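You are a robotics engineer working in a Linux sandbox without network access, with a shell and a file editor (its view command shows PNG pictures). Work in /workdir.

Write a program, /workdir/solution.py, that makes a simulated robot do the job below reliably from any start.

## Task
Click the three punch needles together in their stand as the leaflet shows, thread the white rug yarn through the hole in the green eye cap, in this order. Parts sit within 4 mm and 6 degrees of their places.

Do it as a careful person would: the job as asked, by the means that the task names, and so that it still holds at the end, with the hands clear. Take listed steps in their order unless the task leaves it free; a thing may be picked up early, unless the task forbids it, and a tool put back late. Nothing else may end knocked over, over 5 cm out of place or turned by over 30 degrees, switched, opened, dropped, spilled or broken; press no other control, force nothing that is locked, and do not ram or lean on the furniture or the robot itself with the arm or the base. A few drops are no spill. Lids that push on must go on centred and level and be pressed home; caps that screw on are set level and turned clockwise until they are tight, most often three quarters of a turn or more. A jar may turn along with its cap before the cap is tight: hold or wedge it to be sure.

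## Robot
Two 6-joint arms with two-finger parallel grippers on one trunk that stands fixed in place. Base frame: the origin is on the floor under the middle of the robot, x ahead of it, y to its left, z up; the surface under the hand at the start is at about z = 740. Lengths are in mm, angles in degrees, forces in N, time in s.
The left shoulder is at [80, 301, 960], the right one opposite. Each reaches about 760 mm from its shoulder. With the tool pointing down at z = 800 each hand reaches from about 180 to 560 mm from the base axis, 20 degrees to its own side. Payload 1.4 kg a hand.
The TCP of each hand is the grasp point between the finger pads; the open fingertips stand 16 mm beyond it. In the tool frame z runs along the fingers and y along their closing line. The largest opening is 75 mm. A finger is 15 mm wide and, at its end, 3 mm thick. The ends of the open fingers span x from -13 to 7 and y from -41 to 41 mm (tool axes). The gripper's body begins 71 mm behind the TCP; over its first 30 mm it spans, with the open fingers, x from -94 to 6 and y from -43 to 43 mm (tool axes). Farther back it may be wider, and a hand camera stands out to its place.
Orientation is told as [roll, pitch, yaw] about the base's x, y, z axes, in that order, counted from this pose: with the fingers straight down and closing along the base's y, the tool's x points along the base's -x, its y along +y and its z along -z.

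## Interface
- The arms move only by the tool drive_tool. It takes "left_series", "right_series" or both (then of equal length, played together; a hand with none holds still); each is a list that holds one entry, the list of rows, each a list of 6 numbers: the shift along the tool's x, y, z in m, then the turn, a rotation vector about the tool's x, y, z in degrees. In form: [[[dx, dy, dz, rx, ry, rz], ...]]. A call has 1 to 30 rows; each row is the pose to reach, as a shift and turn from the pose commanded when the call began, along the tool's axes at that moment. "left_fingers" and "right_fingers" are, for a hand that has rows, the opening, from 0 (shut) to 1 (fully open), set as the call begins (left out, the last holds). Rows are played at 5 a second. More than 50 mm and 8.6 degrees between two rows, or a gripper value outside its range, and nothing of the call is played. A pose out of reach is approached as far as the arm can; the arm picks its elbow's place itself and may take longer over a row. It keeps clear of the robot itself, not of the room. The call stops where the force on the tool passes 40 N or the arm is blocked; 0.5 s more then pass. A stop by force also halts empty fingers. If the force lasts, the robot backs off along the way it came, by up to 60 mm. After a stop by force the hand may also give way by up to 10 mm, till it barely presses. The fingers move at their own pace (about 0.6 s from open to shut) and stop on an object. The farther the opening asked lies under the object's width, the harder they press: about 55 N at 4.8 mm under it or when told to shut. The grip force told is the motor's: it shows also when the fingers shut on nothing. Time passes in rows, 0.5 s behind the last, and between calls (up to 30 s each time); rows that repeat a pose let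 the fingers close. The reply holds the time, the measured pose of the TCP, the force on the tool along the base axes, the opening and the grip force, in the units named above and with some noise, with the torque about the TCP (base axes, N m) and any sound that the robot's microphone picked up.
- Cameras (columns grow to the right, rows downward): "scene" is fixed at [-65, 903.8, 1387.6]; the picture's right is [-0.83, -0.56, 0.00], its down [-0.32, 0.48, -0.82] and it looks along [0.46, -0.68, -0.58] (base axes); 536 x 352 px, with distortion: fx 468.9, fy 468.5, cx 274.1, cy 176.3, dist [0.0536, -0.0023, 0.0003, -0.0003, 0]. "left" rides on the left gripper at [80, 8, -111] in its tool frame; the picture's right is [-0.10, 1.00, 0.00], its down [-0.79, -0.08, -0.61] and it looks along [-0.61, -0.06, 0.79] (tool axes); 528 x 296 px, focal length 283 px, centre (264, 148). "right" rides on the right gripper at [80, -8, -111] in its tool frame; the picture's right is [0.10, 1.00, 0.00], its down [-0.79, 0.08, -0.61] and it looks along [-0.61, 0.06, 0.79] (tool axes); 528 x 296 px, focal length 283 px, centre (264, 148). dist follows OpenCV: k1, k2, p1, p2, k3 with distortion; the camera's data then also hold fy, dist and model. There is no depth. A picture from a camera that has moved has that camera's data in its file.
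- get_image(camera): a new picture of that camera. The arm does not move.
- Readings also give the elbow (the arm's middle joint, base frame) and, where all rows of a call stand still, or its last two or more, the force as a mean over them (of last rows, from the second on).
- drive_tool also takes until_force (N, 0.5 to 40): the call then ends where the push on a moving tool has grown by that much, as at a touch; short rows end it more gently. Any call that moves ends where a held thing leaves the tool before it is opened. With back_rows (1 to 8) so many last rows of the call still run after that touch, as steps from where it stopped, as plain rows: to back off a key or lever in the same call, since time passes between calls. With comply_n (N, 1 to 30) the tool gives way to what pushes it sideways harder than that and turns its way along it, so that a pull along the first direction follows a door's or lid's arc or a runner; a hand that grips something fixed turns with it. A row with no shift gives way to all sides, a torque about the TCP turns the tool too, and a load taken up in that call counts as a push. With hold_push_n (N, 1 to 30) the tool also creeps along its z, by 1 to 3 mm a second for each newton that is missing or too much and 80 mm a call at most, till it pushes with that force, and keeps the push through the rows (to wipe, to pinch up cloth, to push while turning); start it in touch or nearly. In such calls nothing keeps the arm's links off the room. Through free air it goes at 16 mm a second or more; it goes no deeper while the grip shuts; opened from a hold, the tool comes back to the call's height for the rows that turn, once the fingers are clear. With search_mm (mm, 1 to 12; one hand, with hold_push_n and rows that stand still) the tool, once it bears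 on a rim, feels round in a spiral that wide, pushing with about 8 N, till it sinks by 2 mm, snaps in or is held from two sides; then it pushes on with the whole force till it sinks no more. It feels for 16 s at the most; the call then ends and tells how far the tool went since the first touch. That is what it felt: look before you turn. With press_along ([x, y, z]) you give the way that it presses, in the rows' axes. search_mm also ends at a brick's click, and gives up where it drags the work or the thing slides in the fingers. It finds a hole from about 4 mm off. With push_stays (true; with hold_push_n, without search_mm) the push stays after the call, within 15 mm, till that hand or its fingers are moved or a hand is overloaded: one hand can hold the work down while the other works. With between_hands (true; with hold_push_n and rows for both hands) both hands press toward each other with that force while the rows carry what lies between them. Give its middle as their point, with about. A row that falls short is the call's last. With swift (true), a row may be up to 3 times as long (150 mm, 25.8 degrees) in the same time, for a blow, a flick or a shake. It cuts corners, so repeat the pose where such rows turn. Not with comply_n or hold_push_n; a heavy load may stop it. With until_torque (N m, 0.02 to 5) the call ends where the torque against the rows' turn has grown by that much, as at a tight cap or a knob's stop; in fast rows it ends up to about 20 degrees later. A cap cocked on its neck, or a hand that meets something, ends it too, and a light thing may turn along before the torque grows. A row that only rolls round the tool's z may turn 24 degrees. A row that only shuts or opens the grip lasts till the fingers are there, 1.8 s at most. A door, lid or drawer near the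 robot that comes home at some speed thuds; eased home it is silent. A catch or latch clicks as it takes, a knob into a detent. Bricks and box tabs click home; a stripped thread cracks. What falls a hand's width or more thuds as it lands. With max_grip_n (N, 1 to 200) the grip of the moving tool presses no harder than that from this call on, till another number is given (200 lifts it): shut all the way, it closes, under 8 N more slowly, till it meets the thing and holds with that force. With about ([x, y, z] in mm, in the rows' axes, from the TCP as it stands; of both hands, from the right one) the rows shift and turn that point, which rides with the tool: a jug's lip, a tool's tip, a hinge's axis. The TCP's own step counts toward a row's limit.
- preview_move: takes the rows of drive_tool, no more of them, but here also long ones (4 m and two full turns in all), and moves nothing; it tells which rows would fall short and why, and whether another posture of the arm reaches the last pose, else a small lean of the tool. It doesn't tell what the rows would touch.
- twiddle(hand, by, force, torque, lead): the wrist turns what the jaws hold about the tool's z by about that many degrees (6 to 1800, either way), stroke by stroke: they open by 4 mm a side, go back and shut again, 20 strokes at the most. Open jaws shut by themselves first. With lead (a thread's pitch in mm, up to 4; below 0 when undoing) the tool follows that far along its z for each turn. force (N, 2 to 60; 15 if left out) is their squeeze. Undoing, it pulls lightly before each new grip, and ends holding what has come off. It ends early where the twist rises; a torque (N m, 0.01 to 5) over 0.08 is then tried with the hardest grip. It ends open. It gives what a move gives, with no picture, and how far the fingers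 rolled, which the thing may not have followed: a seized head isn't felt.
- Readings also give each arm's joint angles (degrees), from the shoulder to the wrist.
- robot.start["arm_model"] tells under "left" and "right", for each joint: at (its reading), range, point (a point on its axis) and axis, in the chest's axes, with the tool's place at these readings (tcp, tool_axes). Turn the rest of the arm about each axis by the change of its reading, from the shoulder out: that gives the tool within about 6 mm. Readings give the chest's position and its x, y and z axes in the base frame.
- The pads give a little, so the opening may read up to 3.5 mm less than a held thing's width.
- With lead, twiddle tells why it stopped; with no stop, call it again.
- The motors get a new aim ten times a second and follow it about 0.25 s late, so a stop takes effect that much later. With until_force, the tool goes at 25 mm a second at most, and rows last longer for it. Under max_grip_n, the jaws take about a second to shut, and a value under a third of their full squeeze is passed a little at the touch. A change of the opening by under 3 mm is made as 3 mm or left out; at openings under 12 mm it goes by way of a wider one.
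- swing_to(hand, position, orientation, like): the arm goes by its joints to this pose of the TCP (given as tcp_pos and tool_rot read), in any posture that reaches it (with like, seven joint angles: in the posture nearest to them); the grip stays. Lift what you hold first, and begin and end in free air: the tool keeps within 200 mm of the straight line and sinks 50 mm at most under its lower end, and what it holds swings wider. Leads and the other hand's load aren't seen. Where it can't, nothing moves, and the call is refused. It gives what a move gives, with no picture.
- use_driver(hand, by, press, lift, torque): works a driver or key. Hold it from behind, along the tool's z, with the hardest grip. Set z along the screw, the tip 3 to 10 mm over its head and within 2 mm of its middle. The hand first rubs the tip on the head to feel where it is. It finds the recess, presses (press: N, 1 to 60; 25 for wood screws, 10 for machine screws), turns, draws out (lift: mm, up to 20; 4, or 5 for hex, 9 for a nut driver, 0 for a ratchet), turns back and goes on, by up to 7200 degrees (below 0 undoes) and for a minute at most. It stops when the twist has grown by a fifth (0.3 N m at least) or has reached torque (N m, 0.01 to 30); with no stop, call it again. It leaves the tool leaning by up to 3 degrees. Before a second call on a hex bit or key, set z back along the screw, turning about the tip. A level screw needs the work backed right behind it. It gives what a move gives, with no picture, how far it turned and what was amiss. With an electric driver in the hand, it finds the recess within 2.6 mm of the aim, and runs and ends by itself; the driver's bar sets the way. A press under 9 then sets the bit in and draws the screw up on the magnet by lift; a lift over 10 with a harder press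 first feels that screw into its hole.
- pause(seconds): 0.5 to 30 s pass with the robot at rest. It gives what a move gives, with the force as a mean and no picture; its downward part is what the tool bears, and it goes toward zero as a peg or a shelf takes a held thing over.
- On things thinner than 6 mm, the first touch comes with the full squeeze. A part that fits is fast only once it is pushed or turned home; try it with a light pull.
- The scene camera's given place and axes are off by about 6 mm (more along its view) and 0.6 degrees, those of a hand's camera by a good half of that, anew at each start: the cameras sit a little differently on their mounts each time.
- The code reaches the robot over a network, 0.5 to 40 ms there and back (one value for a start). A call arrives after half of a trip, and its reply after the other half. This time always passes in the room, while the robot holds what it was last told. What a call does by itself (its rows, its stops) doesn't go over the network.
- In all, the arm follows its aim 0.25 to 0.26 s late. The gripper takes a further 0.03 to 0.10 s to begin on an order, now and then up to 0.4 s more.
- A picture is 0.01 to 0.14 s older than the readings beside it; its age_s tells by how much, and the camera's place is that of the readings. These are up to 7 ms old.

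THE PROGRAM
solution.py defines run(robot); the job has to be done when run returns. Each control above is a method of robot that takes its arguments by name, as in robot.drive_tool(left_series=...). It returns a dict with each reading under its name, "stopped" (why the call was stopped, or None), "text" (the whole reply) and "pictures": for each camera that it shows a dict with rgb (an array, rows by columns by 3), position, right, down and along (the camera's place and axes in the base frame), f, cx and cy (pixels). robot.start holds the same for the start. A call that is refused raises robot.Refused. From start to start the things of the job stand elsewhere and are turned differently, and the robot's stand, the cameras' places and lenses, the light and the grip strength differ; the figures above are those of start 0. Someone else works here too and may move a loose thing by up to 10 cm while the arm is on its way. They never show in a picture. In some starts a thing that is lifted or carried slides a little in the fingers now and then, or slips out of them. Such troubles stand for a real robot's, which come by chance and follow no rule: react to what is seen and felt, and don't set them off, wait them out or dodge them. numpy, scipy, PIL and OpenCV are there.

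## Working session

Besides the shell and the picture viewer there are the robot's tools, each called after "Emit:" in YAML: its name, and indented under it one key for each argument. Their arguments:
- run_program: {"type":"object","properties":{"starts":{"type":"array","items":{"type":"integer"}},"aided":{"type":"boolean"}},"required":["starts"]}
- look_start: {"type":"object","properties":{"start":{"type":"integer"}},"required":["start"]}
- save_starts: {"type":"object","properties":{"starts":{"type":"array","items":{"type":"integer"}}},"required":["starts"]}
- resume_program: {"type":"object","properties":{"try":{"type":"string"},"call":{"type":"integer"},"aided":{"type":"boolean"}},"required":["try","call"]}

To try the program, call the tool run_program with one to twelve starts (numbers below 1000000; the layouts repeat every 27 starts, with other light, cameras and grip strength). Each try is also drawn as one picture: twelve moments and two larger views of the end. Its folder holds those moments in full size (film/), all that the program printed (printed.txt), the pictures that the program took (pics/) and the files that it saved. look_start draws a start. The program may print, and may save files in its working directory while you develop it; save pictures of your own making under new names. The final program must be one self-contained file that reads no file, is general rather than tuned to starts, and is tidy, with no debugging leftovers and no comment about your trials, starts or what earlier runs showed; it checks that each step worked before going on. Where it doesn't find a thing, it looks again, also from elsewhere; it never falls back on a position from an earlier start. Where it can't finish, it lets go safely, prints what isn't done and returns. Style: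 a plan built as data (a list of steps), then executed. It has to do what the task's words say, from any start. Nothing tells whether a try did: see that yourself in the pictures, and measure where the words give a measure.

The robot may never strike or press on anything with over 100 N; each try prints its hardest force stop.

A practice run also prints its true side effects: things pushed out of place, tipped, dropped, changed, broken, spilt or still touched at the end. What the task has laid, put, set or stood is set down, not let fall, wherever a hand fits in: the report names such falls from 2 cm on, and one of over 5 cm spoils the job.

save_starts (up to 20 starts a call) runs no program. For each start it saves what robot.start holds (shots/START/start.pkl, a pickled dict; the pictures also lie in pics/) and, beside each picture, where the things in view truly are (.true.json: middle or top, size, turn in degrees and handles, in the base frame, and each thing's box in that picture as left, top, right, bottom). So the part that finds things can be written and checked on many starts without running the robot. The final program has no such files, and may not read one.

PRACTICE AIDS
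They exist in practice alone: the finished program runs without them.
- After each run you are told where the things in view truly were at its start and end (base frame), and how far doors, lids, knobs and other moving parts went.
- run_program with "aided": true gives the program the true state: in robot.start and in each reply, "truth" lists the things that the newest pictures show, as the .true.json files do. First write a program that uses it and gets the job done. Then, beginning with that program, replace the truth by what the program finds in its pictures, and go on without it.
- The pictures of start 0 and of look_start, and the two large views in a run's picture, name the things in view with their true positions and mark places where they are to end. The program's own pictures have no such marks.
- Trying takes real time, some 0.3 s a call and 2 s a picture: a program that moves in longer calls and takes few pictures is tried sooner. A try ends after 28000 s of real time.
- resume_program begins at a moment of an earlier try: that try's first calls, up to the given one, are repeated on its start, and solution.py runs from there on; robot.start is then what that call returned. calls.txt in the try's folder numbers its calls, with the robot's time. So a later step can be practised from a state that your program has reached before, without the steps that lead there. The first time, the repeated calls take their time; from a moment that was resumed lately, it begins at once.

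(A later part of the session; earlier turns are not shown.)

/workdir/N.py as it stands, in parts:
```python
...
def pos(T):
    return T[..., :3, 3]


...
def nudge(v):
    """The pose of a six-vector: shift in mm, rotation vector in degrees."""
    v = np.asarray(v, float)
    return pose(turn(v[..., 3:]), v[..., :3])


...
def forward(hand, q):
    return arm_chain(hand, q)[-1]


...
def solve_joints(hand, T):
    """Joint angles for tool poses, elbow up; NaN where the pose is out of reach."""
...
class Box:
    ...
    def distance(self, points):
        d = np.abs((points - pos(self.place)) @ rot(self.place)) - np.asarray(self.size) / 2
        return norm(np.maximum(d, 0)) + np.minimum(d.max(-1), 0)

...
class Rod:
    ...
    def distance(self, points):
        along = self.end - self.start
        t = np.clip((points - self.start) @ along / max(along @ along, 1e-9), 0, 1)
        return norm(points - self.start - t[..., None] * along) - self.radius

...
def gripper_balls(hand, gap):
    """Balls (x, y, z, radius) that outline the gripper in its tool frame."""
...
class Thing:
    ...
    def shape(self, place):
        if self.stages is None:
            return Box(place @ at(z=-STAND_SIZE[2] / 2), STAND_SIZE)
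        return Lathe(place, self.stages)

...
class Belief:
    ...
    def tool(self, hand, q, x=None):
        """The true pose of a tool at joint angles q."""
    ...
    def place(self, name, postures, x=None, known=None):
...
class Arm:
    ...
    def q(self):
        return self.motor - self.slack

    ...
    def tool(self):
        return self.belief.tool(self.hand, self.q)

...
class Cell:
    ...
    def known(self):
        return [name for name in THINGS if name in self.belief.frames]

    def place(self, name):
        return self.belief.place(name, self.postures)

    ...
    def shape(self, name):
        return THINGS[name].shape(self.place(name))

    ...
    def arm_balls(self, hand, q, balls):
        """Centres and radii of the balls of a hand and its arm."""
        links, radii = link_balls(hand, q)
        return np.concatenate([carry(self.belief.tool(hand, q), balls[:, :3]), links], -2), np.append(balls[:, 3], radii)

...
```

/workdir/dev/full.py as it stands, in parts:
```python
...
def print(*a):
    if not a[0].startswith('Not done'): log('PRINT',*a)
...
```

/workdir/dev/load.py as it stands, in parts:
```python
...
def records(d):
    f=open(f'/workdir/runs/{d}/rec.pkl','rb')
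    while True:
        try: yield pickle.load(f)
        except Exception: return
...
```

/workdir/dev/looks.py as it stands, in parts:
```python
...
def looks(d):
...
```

```bash
cd /workdir; sed -n '/^def seat(/,/^def make_handy/p;/^def let_go/,/^def sink/p;/^def take_to_seat/,/^def click/p' src/pa*
```

```text
def let_go(cell, hand, opening):
    """Open a hand and lift it clear."""
    arm = cell.arms[hand]
    arm.set_fingers(opening)
    arm.slide(*from_above(arm.tool)[1:])


def check_hold(cell, name):
    """Make sure that a part is still in the fingers."""
    arm = cell.arms[cell.parent(name)]
    if arm.gap < arm.grip.width / 3:
        cell.forget(name)
        raise Trouble(f"the {name} slipped out of the fingers")
    cell.belief.loosen(name, (0.25, 0.02, 0.25, 0.05, 0.7, 0))


def pick(cell, name, grasp):
    arm = cell.arms[grasp.hand]
    close_on(cell, name, grasp)
    hold = inverse(arm.tool) @ as_gripped(cell.place(name), grasp.grip, grasp.roll)
    hold = pose(about(1, math.degrees(math.atan2(hold[0, 2], hold[2, 2]))), pos(hold) * [1, 0, 1])
    cell.belief.put(name, hold, (1, 0.4, 1, 0.7, 3, 0.01), grasp.hand)
    cell.clicked.discard(name)
    arm.slide(shifted(arm.tool, HOVER * UP))
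    check_hold(cell, name)
    cell.look(grasp.hand, new_hold=True)


def sink(arm, target, point, down_to):
def seat(cell, name, grasp):
    """Lower a held part onto what it belongs on, watched by the other hand's camera, and let go of it."""
    hand, part, support = cell.parent(name), PARTS[name], support_of(name)
    arm, watcher, snaps = cell.arms[hand], OTHER[hand], cell.arms[hand].snaps
    scores = sum(seat_options(cell, hand, name, hold) * weight
                 for hold, weight in ((cell.belief.relative(name), 1), (hold_for(grasp.grip, grasp.pitch), 0.1)))
    scores = ndimage.uniform_filter1d(scores, 3, mode="wrap") * (scores > 0)
    roll = ROLLS[np.argmax(scores * (ROLLS % 180 == grasp.roll % 180) if part.kind == "cap" else scores)]
    enter, aim, enough = {"point": (NEEDLE[part.colour], 7, 14), "handle": (10, 2.2, 3.7), "cap": (7, 2.2, 3.7)}[part.kind]

    def target(height):
        return shifted(rolled(seat_of(cell, name), roll) @ inverse(cell.belief.relative(name)), height * UP)

    def mouth():
        return carry(cell.belief.relative(name), [0, 0, part.stages[0, 0]])

    cell.go(hand, arm.joints_for(target(enter + 25)))
    for attempt in range(3):
        check_hold(cell, name)
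        cell.look(hand)
        arm.slide(target(enter + 12))
        eyes = bring_watcher(cell, hand, carry(arm.tool, mouth()) - 6 * UP, target(0))
        pictures = [cell.look(eye) for eye in eyes]
        if attempt or not any(name in picture.found for picture in pictures[:1 if name in pictures[0].missed else 2]):
            cell.belief.loosen(name, SLIDING)
            if not any([name in cell.look(eye, new_hold=True).found for eye in eyes[::-1]]):
                raise Trouble(f"the {name} does not sit in the fingers as it did")
        cell.check_stand()
        for _ in range(2):
            arm.settle(target(enter + 4), mouth(), 0.8)
            check_hold(cell, name)
            pictures += [cell.look(eye) for eye in eyes]
        found, missed = tally(pictures[-4:], name)
        if missed > 2 and not found:
            continue
        arm.settle(target(enter + 3), mouth(), 1.0)
        if part.kind == "point":
            arm.slide(target(enter - 7), free=False, pace=4)
            if -arm.miss(target(enter - 7), mouth())[2] < 4:
                arm.slide(target(8), free=False, pace=6)
        if sink(arm, target, mouth(), aim) < enough:
            break
        arm.slide(target(enter + 15))
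    else:
        raise Trouble(f"the {name} does not go on")
    check_hold(cell, name)
    arm.set_fingers(GRIPS[part.kind].opening)
    cell.belief.put(name, seat_on_support(name), (0.5, 0.5, 0.1 if part.kind == "point" else 1, 0.8, 0.8, 0.01), support)
    cell.park(watcher)
    arm.slide(shifted(arm.tool, HOVER * UP))
    if arm.snaps > snaps:
        cell.clicked.add(name)


def make_handy(cell, name, colours):
def take_to_seat(cell, name):
    """Take a part, if need be by way of a better place on the table, and seat it."""
    for relays_left in (2, 1, 0):
        grasps, table = get_at(cell, name), seat_table(cell, name)
        grasp = best_direct(grasps, table)
        if grasp.score > EASY_ENOUGH or not relays_left:
            break
        carrier, place = plan_relay(cell, name, grasps, relay_places(cell, name, table))
        if carrier.score < 0.5 * min(grasps[0].score, EASY_ENOUGH):
            carrier, place = plan_relay(cell, name, grasps, relay_places(cell, name, table, 6000))
        if carrier.score < 1.5 * grasp.score:
            break
        pick(cell, name, carrier)
        lay_down(cell, name, place)
    if grasp.score <= 0:
        raise Trouble(f"no hand can both take and seat the {name}")
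    pick(cell, name, grasp)
    seat(cell, name, grasp)


def set_in_place(cell, name):
    if not found_on_seat(cell, name):
        take_to_seat(cell, name)
    check_place(cell, name)


def click(cell, name):
```

```bash
cd /workdir; n=$(grep -n ">set_in_place green cap" runs/042_start121/log.txt | head -1 | cut -d: -f1); sed -n "$((n)),$((n+42))p" runs/042_start121/log.txt | cut -c1-150; sed -n '/^def close_on/,/^def let_go/p;/^def sink/,/^def bring_watcher/p;/^def get_at/,/^def take_to_seat/p' src/pa*
```

```text
>set_in_place green cap [call 239]
  >get_at green cap [call 239]
    >locate green cap [call 239]
      >confirm_part green cap [call 239]
        fingers l 75.0 -> 74.9 f [-0.3 -0.7  1.2]
        look 65 l found 1 missed ['green cap'] green cap: - moved 0.0 err [24.7 15.6  0.1] tilt 0/86 yaw 130 z 753
        fingers l 75.0 -> 74.9 f [-2.7 -1.5  0.4]
        look 66 l found 2 missed ['green cap'] green cap: - moved 0.0 err [24.7 15.6  0.1] tilt 0/86 yaw 130 z 753
        >note_parts green cap [call 244]
    >read_eye green cap [call 244]
      fingers l 75.0 -> 74.9 f [ 6.   1.4 -1.7]
      look 67 l found 0 missed ['green cap'] green cap: - moved 0.0 err [13.6  8.2  5.8] tilt 28/86 yaw 130 z 753
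   direct left 50 250.0 0.56
  >pick green cap left p50 r250 s0.56 w24 o44 d20 k0.0 [call 246]
    >close_on green cap left p50 r250 s0.56 w24 o44 d20 k0.0 [call 246]
      fingers l 44 -> 44.1 f [ 2.   0.7 -1. ]
      look 68 l found 3 missed ['green cap'] green cap: - moved 0.1 err [13.7  8.2  5.7] tilt 28/86 yaw 130 z 753
      >check_place green cap [call 249]
        fingers l 75.0 -> 74.9 f [-3.4 -3.9  0.2]
        look 69 l found 3 missed ['green cap'] green cap: - moved 0.1 err [13.6  8.1  5.6] tilt 28/86 yaw 130 z 753
        fingers l 75.0 -> 74.9 f [ 4.6  2.7 -0.6]
        look 70 l found 0 missed ['green cap'] green cap: - moved 0.0 err [13.6  8.1  5.6] tilt 28/86 yaw 130 z 753
        fingers l 75.0 -> 74.9 f [1.1 1.4 0.9]
        look 71 l found 1 missed [] green cap: 18/40 moved 0.7 err [13.   7.8  5.9] tilt 28/86 yaw 130 z 753
      fingers l 44 -> 44.1 f [-0.3 -1.3  1.4]
      look 72 l found 3 missed ['green cap'] green cap: - moved 0.1 err [13.   7.8  5.8] tilt 28/86 yaw 130 z 753
      look 73 l found 1 missed [] green cap: 20/40 moved 0.6 err [12.9  7.8  5.3] tilt 26/86 yaw 130 z 753
      fingers l 0 -> 24.5 f [-1.3 -0.6  1.3]
    look 74 l found 3 missed ['green cap'] green cap: - moved 0.4 err [13.1  7.7  5.4] tilt 27/86 yaw 130 z 801
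  >seat green cap left p50 r250 s0.56 w24 o44 d20 k0.0 [call 266]
    look 75 l found 2 missed [] green cap: 14/29 moved 0.6 err [0.7 4.6 9.7] tilt 1/112 yaw 169 z 919
    fingers r 75.0 -> 74.5 f [-3.8 -1.  -0.2]
    look 76 r found 6 missed [] green cap: 11/18 moved 1.2 err [1.6 6.3 8.9] tilt 8/112 yaw 169 z 905
    look 77 l found 2 missed ['green cap'] green cap: - moved 0.7 err [2.2 6.7 8.7] tilt 8/112 yaw 169 z 905
    look 78 r found 6 missed [] green cap: 12/16 moved 0.9 err [1.4 4.6 8.9] tilt 1/119 yaw 168 z 900
    look 79 l found 2 missed [] green cap: 15/32 moved 1.0 err [2.2 5.1 9. ] tilt 1/119 yaw 168 z 900
    look 80 r found 5 missed [] green cap: - moved 0.1 err [0.  5.4 8.6] tilt 1/120 yaw 168 z 900
    look 81 l found 1 missed ['green cap'] green cap: - moved 1.2 err [0.8 6.2 9.1] tilt 1/120 yaw 168 z 900
    look 82 l found 0 missed ['green cap'] green cap: - moved 0.9 err [ 1.8  6.3 10.8] tilt 1/121 yaw 169 z 908
    fingers r 75.0 -> 74.5 f [-5.5  0.3 -1.7]
    look 83 r found 7 missed [] green cap: 14/19 moved 1.3 err [0.7 5.4 9.3] tilt 0/120 yaw 169 z 906
    look 84 l found 0 missed ['green cap'] green cap: - moved 0.8 err [1.3 5.8 8.9] tilt 0/120 yaw 169 z 906
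    look 85 l found 1 missed [] green cap: 18/30 moved 1.3 err [4.3 8.5 7.1] tilt 31/120 yaw 169 z 906
def close_on(cell, name, grasp):
    """Come down round a part, looking at it on the way, and shut the fingers on it."""
    hand, arm, grip, hold = grasp.hand, cell.arms[grasp.hand], grasp.grip, hold_for(grasp.grip, grasp.pitch)

    def target(height):
        return raised(as_gripped(cell.place(name), grip, grasp.roll) @ inverse(hold), height)

    for checked in (False, True):
        cell.park(OTHER[hand])
        arm.set_fingers(grip.opening)
        cell.go(hand, arm.joints_for(target(HOVER)))
        missed = name in cell.look(hand).missed
        if checked or not (cell.stand_misses if cell.parent(name) else missed):
            break
        check_place(cell, name)
    arm.slide(*[target(CLEAR)] * grip.spare, target(10))
    cell.look(hand)
    arm.slide(target(1), free=False)
    arm.settle(target(-1.5 * grip.spare), grip.pad, 1.0, give=3.5 + 1.5 * grip.spare)
    arm.grip = grip
    arm.set_fingers(0)
    arm.hold_still(2)
    if not max(grip.width - 3.5, 1) < arm.gap < grip.width + 1.5 + abs(grip.skew) / 3:
        arm.bumps.append(arm.tool)
        raise Trouble(f"the fingers did not shut on the {name}")


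def let_go(cell, hand, opening):
def sink(arm, target, point, down_to):
    """Lower a point of the tool in short steps to a height over its target; gives the height that it got to."""
    for _ in range(14):
        height = -arm.miss(target(0), point)[2]
        if height < down_to or arm.force[2] > 7:
            break
        arm.creep(target(max(height - 2.5, down_to - 1.2)), point, rows=3)
    return height


def lay_down(cell, name, place):
    """Set a held part down on the table."""
    hand, part = cell.parent(name), PARTS[name]
    arm = cell.arms[hand]

    def target(height):
        return shifted(place @ inverse(cell.belief.relative(name)), height * UP)

    cell.go(hand, arm.joints_for(target(HOVER)))
    check_hold(cell, name)
    cell.look(hand)
    arm.slide(target(6))
    sink(arm, target, arm.grip.pad, 1.8)
    cell.belief.put(name, *resting(part, place))
    let_go(cell, hand, arm.grip.opening)


def bring_watcher(cell, hand, spot, lowered):
def get_at(cell, name):
    """Find a loose part and, if need be, make room round it; gives the grasps by which it can be taken."""
    for shoves_left in (2, 1, 0):
        locate(cell, name)
        if PARTS[name].kind == "cap":
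            read_eye(cell, name)
        grasps, may_shove = pick_grasps(cell, name), shoves_left and pos(cell.place(name))[2] < TABLE + 30
        if not (may_shove and any(action(cell, name, best_score(grasps)) for action in (shove_block, shove_part))):
            break
    if not grasps:
        raise Trouble(f"no hand can get at the {name}")
    return grasps


def take_to_seat(cell, name):
```

```bash
cd /workdir/dev; cat > t_truth.py <<'EOF'
from looks import *
d,name=sys.argv[1:3];last=None
for k,n,c,p,T in looks(d):
    if name in T:
        t=T[name];s=(np.round(t['centre']).tolist(),t['tilt'],round(t['yaw']))
        if s!=last: print(k,n,p.camera,s,'tool',pos(c.arms[p.camera].tool).round(),'believed',pos(c.place(sys.argv[3])).round() if sys.argv[3] in c.known() else None)
        last=s
    if k>int(sys.argv[4]): break
EOF
export OMP_NUM_THREADS=1 OPENBLAS_NUM_THREADS=1; timeout 100 python3 t_truth.py 042_start121 "green eye cap" "green cap" 66; n=$(grep -n ">set_in_place green cap" ../runs/042_start121/log.txt | head -1 | cut -d: -f1); sed -n "30,$((n))p" ../runs/042_start121/log.txt | grep -v fingers | cut -c1-140
```

```text
1  right ([406.0, 567.0, 753.0], 0, 113) tool [ 305. -208.  931.] believed None
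40 green point left ([386.0, 553.0, 753.0], 86, 130) tool [408. 468. 814.] believed [412. 562. 746.]
known 10 missing set() furniture ['leaflet', 'skein', 'point block', 'handle rest', 'beyond'] 0 yarn (array([ 455., -224.,  742.]), 717)
>find_stand [call 60]
checkpoint 0060 call 60
>set_in_place green point [call 60]
  >get_at green point [call 60]
    >locate green point [call 60]
      >confirm_part green point [call 60]
        look 23 l found 1 missed ['green point'] green point: - moved 0.2 err [-31.7 -51.8   0. ] tilt 90/90 yaw 152 z 748
        look 24 l found 1 missed ['green point'] green point: - moved 0.0 err [-31.6 -51.8   0. ] tilt 90/90 yaw 152 z 748
        >note_parts green point [call 66]
      look 25 l found 2 missed [] 
      look 26 l found 1 missed [] 
      look 27 l found 4 missed [] 
      look 28 l found 0 missed [] 
      look 29 l found 0 missed [] 
      >note_parts green point [call 81]
      >confirm_part green point [call 81]
        look 30 l found 2 missed [] green point: 71/74 moved 0.6 err [6.2 0.2 0.1] tilt 90/90 yaw 152 z 748
        look 31 l found 2 missed [] green point: 62/72 moved 0.1 err [6.  0.3 0.1] tilt 90/90 yaw 152 z 748
        >note_parts green point [call 86]
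   direct left 124 270.0 0.0
  >pick green point left p124 r270 s0.51 w15.5 o24 d6 k0 [call 86]
    >close_on green point left p124 r270 s0.51 w15.5 o24 d6 k0 [call 86]
      look 32 l found 1 missed [] green point: 52/62 moved 0.1 err [6.2 0.  0.1] tilt 91/90 yaw 152 z 748
      look 33 l found 1 missed [] green point: 51/60 moved 0.0 err [ 6.1 -0.1  0.2] tilt 91/90 yaw 152 z 748
    look 34 l found 1 missed [] green point: 31/42 moved 0.6 err [ 5.8 -0.1 -0.2] tilt 90/91 yaw 146 z 790
  >lay_down green point [call 100]
    look 35 l found 3 missed [] green point: 33/43 moved 0.8 err [ 3.9  0.9 -0. ] tilt 90/92 yaw -161 z 800
  >get_at green point [call 107]
    >locate green point [call 107]
      >confirm_part green point [call 107]
        look 36 l found 3 missed [] green point: 67/74 moved 1.4 err [2.9 0.7 0.1] tilt 90/90 yaw -152 z 748
        look 37 l found 3 missed [] green point: 69/72 moved 0.2 err [3.  0.7 0.3] tilt 91/90 yaw -152 z 748
        >note_parts green point [call 112]
   direct left 60 270.0 1.03
  >pick green point left p60 r270 s1.03 w15.5 o34 d6.1 k0.0 [call 112]
    >close_on green point left p60 r270 s1.03 w15.5 o34 d6.1 k0.0 [call 112]
      look 38 l found 2 missed [] green point: 70/75 moved 0.2 err [3.  0.2 0.3] tilt 91/90 yaw -152 z 748
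      look 39 l found 2 missed [] green point: 67/76 moved 0.1 err [3.1 0.4 0.3] tilt 91/90 yaw -152 z 748
    look 40 l found 3 missed [] green point: 25/43 moved 1.1 err [1.4 6.4 1.4] tilt 88/91 yaw 41 z 797
  >seat green point left p60 r270 s1.03 w15.5 o34 d6.1 k0.0 [call 130]
    look 41 l found 2 missed ['green point'] green point: - moved 1.3 err [-0.3 -0.8  4.8] tilt 0/3 yaw -147 z 838
    look 42 r found 7 missed [] green point: 17/23 moved 5.0 err [ 0.  -0.9  1.5] tilt 2/3 yaw -147 z 823
    look 43 l found 4 missed [] green point: 24/31 moved 1.4 err [-0.  -0.9  0.2] tilt 1/3 yaw -147 z 823
    look 44 r found 7 missed [] green point: 21/30 moved 0.7 err [-1.8 -1.2 -0.2] tilt 7/3 yaw -147 z 820
    look 45 l found 4 missed [] green point: 24/29 moved 0.8 err [-1.  -1.1  0.9] tilt 7/3 yaw -147 z 819
    look 46 r found 6 missed ['blue point'] green point: 20/28 moved 0.8 err [-2.1 -2.1  0.9] tilt 0/4 yaw -147 z 819
    look 47 l found 3 missed ['blue cap'] green point: 30/34 moved 1.1 err [-1.2 -1.5  0.9] tilt 0/4 yaw -147 z 819
  >check_place green point [call 169]
    look 48 l found 1 missed ['green point'] green point: - moved 0.0 err [-0.3 -1.   0. ] tilt 0/0 yaw -148 z 781
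    look 49 l found 2 missed [] green point: 38/38 moved 0.4 err [ 0.1 -1.1  0. ] tilt 1/0 yaw -148 z 781
checkpoint 0174 call 174
>set_in_place green handle [call 174]
  >get_at green handle [call 174]
    >locate green handle [call 174]
      >confirm_part green handle [call 174]
        look 50 l found 3 missed [] green handle: 73/74 moved 0.3 err [-3.8  0.3  0.1] tilt 92/93 yaw 160 z 753
        look 51 l found 1 missed [] green handle: 58/74 moved 0.1 err [-3.8  0.3  0.1] tilt 93/93 yaw 160 z 753
        >note_parts green handle [call 178]
   direct left -52 90.0 0.49
  >pick green handle left p-52 r90 s0.49 w19.6 o44 d9 k0.0 [call 178]
    >close_on green handle left p-52 r90 s0.49 w19.6 o44 d9 k0.0 [call 178]
      look 52 l found 1 missed [] green handle: 29/42 moved 0.2 err [-3.9  0.4  0.1] tilt 93/93 yaw 160 z 753
      look 53 l found 1 missed [] green handle: 22/42 moved 0.0 err [-3.9  0.4  0.1] tilt 93/93 yaw 160 z 753
    look 54 l found 1 missed [] green handle: 19/22 moved 0.6 err [-4.   0.5 -0.4] tilt 92/92 yaw 158 z 799
  >seat green handle left p-52 r90 s0.49 w19.6 o44 d9 k0.0 [call 190]
    look 55 l found 4 missed [] green handle: 19/22 moved 0.8 err [-0.2 -1.7  0.8] tilt 1/0 yaw 80 z 881
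    look 56 r found 5 missed ['red point', 'green cap'] green handle: 48/57 moved 1.1 err [-0.9 -0.9  0.2] tilt 1/0 yaw 80 z 867
    look 57 l found 3 missed [] green handle: 19/22 moved 0.7 err [-0.6 -1.2 -0.3] tilt 1/0 yaw 80 z 867
    look 58 r found 5 missed ['red point', 'green cap'] green handle: 48/58 moved 0.6 err [-0.1 -0.7 -0.8] tilt 1/0 yaw 80 z 861
    look 59 l found 3 missed [] green handle: 19/22 moved 1.2 err [ 0.5 -0.9  0.2] tilt 1/0 yaw 80 z 861
    look 60 r found 5 missed ['red point', 'green cap'] green handle: 48/58 moved 0.3 err [-0.4 -0.5 -0.8] tilt 1/0 yaw 80 z 861
    look 61 l found 3 missed [] green handle: 18/22 moved 1.4 err [ 0.6 -1.1  0. ] tilt 1/0 yaw 80 z 861
  >check_place green handle [call 216]
    look 62 l found 2 missed [] green handle: 52/74 moved 1.0 err [-0.  -1.7 -0. ] tilt 0/0 yaw 80 z 846
checkpoint 0219 call 219
>click green handle [call 219]
  >plan_press green handle [call 219]
   -> left p30 r0 s0.17
  >close_on green handle left p30 r0 s0.17 w23 o44 d20 k0.0 [call 219]
    look 63 l found 1 missed [] green handle: 14/25 moved 0.6 err [-0.4 -1.4  0.3] tilt 1/0 yaw 80 z 846
    look 64 l found 1 missed [] green handle: 33/44 moved 0.3 err [-0.5 -1.2  0.4] tilt 1/0 yaw 80 z 846
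  lean 5 f [-1.9  0.6  4.1] is [-0.8  0.2 -1.1  0.1  0.3  0. ] lead [0.4 2.2 1.3 3.3 0.4 0. ] snaps 0
  lean 9 f [-0.3  0.4  8.3] is [-1.6  0.4 -2.   0.1  0.4  0. ] lead [0.3 3.6 2.4 5.4 0.4 0. ] snaps 0
  lean 12 f [ 3.2 -1.1 13.2] is [-2.4  0.7 -3.2  0.2  0.6 -0. ] lead [0.3 4.5 3.1 6.3 0.6 0.1] snaps 0
  lean 15 f [ 0.8 -0.1 13.5] is [-1.4  0.4 -2.9  0.1  0.4 -0. ] lead [0.4 4.7 3.2 4.3 0.4 0.1] snaps 0
  lean 17 f [-0.2 -0.  15.6] is [ 0.1  0.2 -3.8  0.  -0.1 -0. ] lead [0.3 5.6 3.5 5.1 0.4 0. ] snaps 0
  lean 19 f [-1.7  0.6 17.3] is [-0.1 -0.5 -4.5  0.  -0.1 -0.1] lead [0.2 6.4 3.9 6.1 0.3 0.1] snaps 1
checkpoint 0239 call 239
>set_in_place green cap [call 239]
```

```bash
cd /workdir/dev; cat moved.py | head -30; cat > /tmp/t1.py <<'EOF'
import sys;sys.path.insert(0,'/workdir/dev')
from looks import *
d='042_start121';cells={}
for k,n,c,p,T in looks(d):
    if 20<k<42: print(k,T.get('green eye cap',{}).get('tilt'),T.get('green needle point',{}).get('centre'),end=' | ')
    if k==33: cell=c
    if k>42: break
R=list(records(d));S=cell.shape('green cap');prev=None
for c in range(86,131):
    n,kw,r=R[c]
    if n!='drive_tool' or 'left_series' not in kw: continue
    m=np.delete(r['left_joint angles'],2)
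    if prev is not None:
        rows=np.array(kw['left_series'][0])*[1e3,1e3,1e3,1,1,1];q=solve_joints('left',forward('left',prev)@nudge(rows));q=np.vstack([q[~np.isnan(q).any(1)],m])
        B=gripper_balls('left',r['left_finger_gap']);P,rad=cell.arm_balls('left',q,B);cl=S.distance(P)-rad;i,j=np.unravel_index(cl.argmin(),cl.shape)
        print(c,len(rows),round(cl.min()),'row',i,'ball',j,B[j].round() if j<len(B) else 'link','tool',pos(cell.belief.tool('left',m)).round(),'f',np.round(r['left_ft_force']))
    prev=m
EOF
export OMP_NUM_THREADS=1 OPENBLAS_NUM_THREADS=1; timeout 100 python3 /tmp/t1.py; sed -n '/^FINGER_SECTIONS/,/^def finger_boxes/p' ../src/p2*
```

```text
from load import *
d=sys.argv[1];names=sys.argv[2:];last={}
for i,(n,kw,r) in enumerate(records(d)):
    if isinstance(r,dict) and r.get('truth'):
        for t in r['truth']:
            if any(x in t['name'] for x in names):
                s=np.array(t['centre']+[t.get('yaw',0),t.get('tilt',0)])
                if t['name'] not in last or np.abs(last[t['name']]-s).max()>1.5: print(i,t['name'],s.round().astype(int));last[t['name']]=s
    if isinstance(r,dict) and r.get('heard') and 'snap' not in str(r['heard']): print(i,r['heard'])
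21 0 [491.0, 568.0, 748.0] | 22 0 [491.0, 568.0, 748.0] | 23 0 [527.0, 620.0, 748.0] | 24 0 [527.0, 620.0, 748.0] | 25 0 [527.0, 620.0, 748.0] | 26 0 [527.0, 620.0, 748.0] | 27 0 [527.0, 620.0, 748.0] | 28 0 [527.0, 620.0, 748.0] | 29 0 [527.0, 620.0, 748.0] | 30 0 [527.0, 620.0, 748.0] | 31 0 [527.0, 620.0, 748.0] | 32 0 [527.0, 620.0, 748.0] | 33 0 [527.0, 620.0, 748.0] | 34 0 [525.0, 620.0, 790.0] | 35 0 [422.0, 466.0, 800.0] | 36 0 [423.0, 467.0, 748.0] | 37 0 [423.0, 467.0, 748.0] | 38 0 [423.0, 467.0, 748.0] | 39 0 [423.0, 467.0, 748.0] | 40 86 [411.0, 454.0, 797.0] | 41 86 [564.0, 171.0, 838.0] | 88 12 90 row 3 ball 199 [  88.    8. -121.   22.] tool [538. 620. 804.] f [-2. -1. -2.]
90 8 59 row 6 ball 199 [  88.    8. -121.   22.] tool [537. 620. 769.] f [0. 0. 2.]
92 4 68 row 4 ball 199 [  88.    8. -121.   22.] tool [539. 619. 761.] f [-8. -6.  1.]
93 1 63 row 0 ball 199 [  88.    8. -121.   22.] tool [539. 619. 758.] f [6. 2. 2.]
94 1 64 row 1 ball 199 [  88.    8. -121.   22.] tool [537. 620. 757.] f [1. 1. 4.]
95 1 65 row 1 ball 199 [  88.    8. -121.   22.] tool [537. 620. 757.] f [ 0. -0.  2.]
96 1 63 row 0 ball 199 [  88.    8. -121.   22.] tool [537. 619. 757.] f [2. 0. 1.]
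97 1 64 row 1 ball 199 [  88.    8. -121.   22.] tool [536. 620. 757.] f [-2. -2.  2.]
98 2 64 row 2 ball 199 [  88.    8. -121.   22.] tool [536. 620. 757.] f [-2. -2.  2.]
99 7 79 row 0 ball 199 [  88.    8. -121.   22.] tool [535. 620. 800.] f [-1. -0. -2.]
101 16 81 row 10 ball 3 [-8. 10. 15.  0.] tool [426. 465. 809.] f [ 5.  2. -2.]
103 7 68 row 4 ball 13 [-12. -11.   9.   0.] tool [427. 465. 764.] f [-0.  0.  1.]
104 3 68 row 3 ball 13 [-12. -11.   9.   0.] tool [425. 465. 761.] f [-1.  0.  1.]
105 3 67 row 2 ball 13 [-12. -11.   9.   0.] tool [425. 465. 758.] f [-3. -0.  1.]
106 1 67 row 1 ball 13 [-12. -15.   9.   0.] tool [425. 465. 758.] f [-2.  0.  2.]
107 9 69 row 0 ball 1 [ -8. -14.  15.   0.] tool [426. 465. 809.] f [-0. -0. -2.]
108 9 53 row 7 ball 25 [-18. -16.   1.   0.] tool [422. 481. 796.] f [-1. -1.  0.]
109 1 51 row 1 ball 13 [-12. -41.   9.   0.] tool [422. 482. 796.] f [-2. -2.  1.]
111 11 62 row 0 ball 1 [ -8. -40.  15.   0.] tool [413. 464. 793.] f [ 4.  2. -2.]
113 1 78 row 0 ball 2 [-8. 17. 15.  0.] tool [413. 463. 792.] f [ 3.  1. -1.]
114 17 46 row 15 ball 113 [-66. -39. -52.   0.] tool [421. 480. 809.] f [-2. -2.  1.]
116 6 14 row 4 ball 113 [-66. -39. -52.   0.] tool [419. 478. 769.] f [0. 0. 1.]
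118 4 12 row 4 ball 112 [-66. -17. -52.   0.] tool [423. 482. 763.] f [-0.  0.  1.]
119 1 7 row 0 ball 113 [-66. -39. -52.   0.] tool [424. 482. 762.] f [4. 4. 4.]
120 1 10 row 0 ball 113 [-66. -39. -52.   0.] tool [423. 482. 761.] f [2. 3. 6.]
121 1 11 row 0 ball 113 [-66. -39. -52.   0.] tool [423. 481. 761.] f [1. 1. 6.]
122 1 11 row 0 ball 113 [-66. -39. -52.   0.] tool [423. 482. 762.] f [4. 4. 3.]
123 1 10 row 0 ball 113 [-66. -39. -52.   0.] tool [422. 481. 761.] f [3. 4. 5.]
124 1 10 row 0 ball 113 [-66. -39. -52.   0.] tool [422. 481. 761.] f [4. 4. 5.]
125 1 10 row 0 ball 113 [-66. -39. -52.   0.] tool [422. 481. 761.] f [4. 4. 6.]
126 1 11 row 0 ball 113 [-66. -39. -52.   0.] tool [420. 480. 761.] f [3. 3. 6.]
127 1 8 row 0 ball 113 [-66. -29. -52.   0.] tool [412. 472. 765.] f [1. 0. 7.]
128 2 13 row 0 ball 113 [-66. -29. -52.   0.] tool [406. 468. 762.] f [-0.  1.  6.]
129 7 36 row 0 ball 113 [-66. -29. -52.   0.] tool [409. 467. 814.] f [-1. -0. -1.]
FINGER_SECTIONS = (  # z, least and greatest x, thickness
    (15.2, -8.3, 5.8, 2.6), (9, -12.5, 6.3, 3.4), (1, -18, 6.8, 4.4), (-7, -23, 7.3, 5.4), (-15, -28, 7.6, 6.5),
    (-26, -36, 7.6, 11.3), (-40, -46, 7.6, 17.3), (-52, -66, 7.6, 22), (-62, -94, 7.6, 23))


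def gripper_balls(hand, gap):
    """Balls (x, y, z, radius) that outline the gripper in its tool frame."""
    balls = []
    for z, back, front, thick in FINGER_SECTIONS:
        for x in np.linspace(back, front, 2 + int((front - back) / (10 if z > -20 else 20))):
            balls += [(x, s * (gap / 2 + y), z, 0) for s in (-1, 1) for y in (0, thick)]
    for x, y in itertools.product((-82, -57, -31, -6), (-31, -10, 10, 31)):
        balls += [(x, y, -74, 13), (x, y, -88, 13)]
    balls += [(-44, 0, z, 31) for z in (-115, -145, -175)]
    balls += [(x, 8 * SIDE[hand], -115, 7) for x in (0, 20, 40, 60)]
    balls += [(88, 8 * SIDE[hand], -121, 22)]
    return np.array(balls, float)


def link_balls(hand, q):
    """Centres and radii of balls that outline the arm's links, from the wrist to the shoulder."""
    shoulder, elbow, pitch, wrist, link, _ = arm_chain(hand, q)
    centres = [wrist + spin(link, [x, 0, 0]) for x in (45.0, 75.0)] + [wrist, (wrist + pitch) / 2, pitch]
    centres += [pitch + f * (elbow - pitch) for f in (0.2, 0.4, 0.6, 0.8, 1)]
    centres += [shoulder + f * (elbow - shoulder) for f in (0.75, 0.5)]
    return np.stack(centres, -2), np.array([42.0, 42, 38, 38, 46, 42, 42, 44, 50, 60, 45, 45])


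def arm_shapes(hand, q, tool, gap):
    """An arm as an obstacle to the other one."""
    shoulder, elbow, pitch, wrist, link, _ = arm_chain(hand, q)
    camera = carry(tool, [88, 8 * SIDE[hand], -121])
    return [Rod(shoulder, elbow, 55), Rod(elbow, pitch, 56), Rod(pitch, wrist, 46),
            Rod(wrist, wrist + spin(link, [70.0, 0, 0]), 46), Rod(wrist, carry(tool, [-44, 0, -120]), 33),
            Rod(carry(tool, [-20, 0, -115]), camera, 8), Rod(camera, camera, 22)] + finger_boxes(tool, gap)


def finger_boxes(tool, gap):
```

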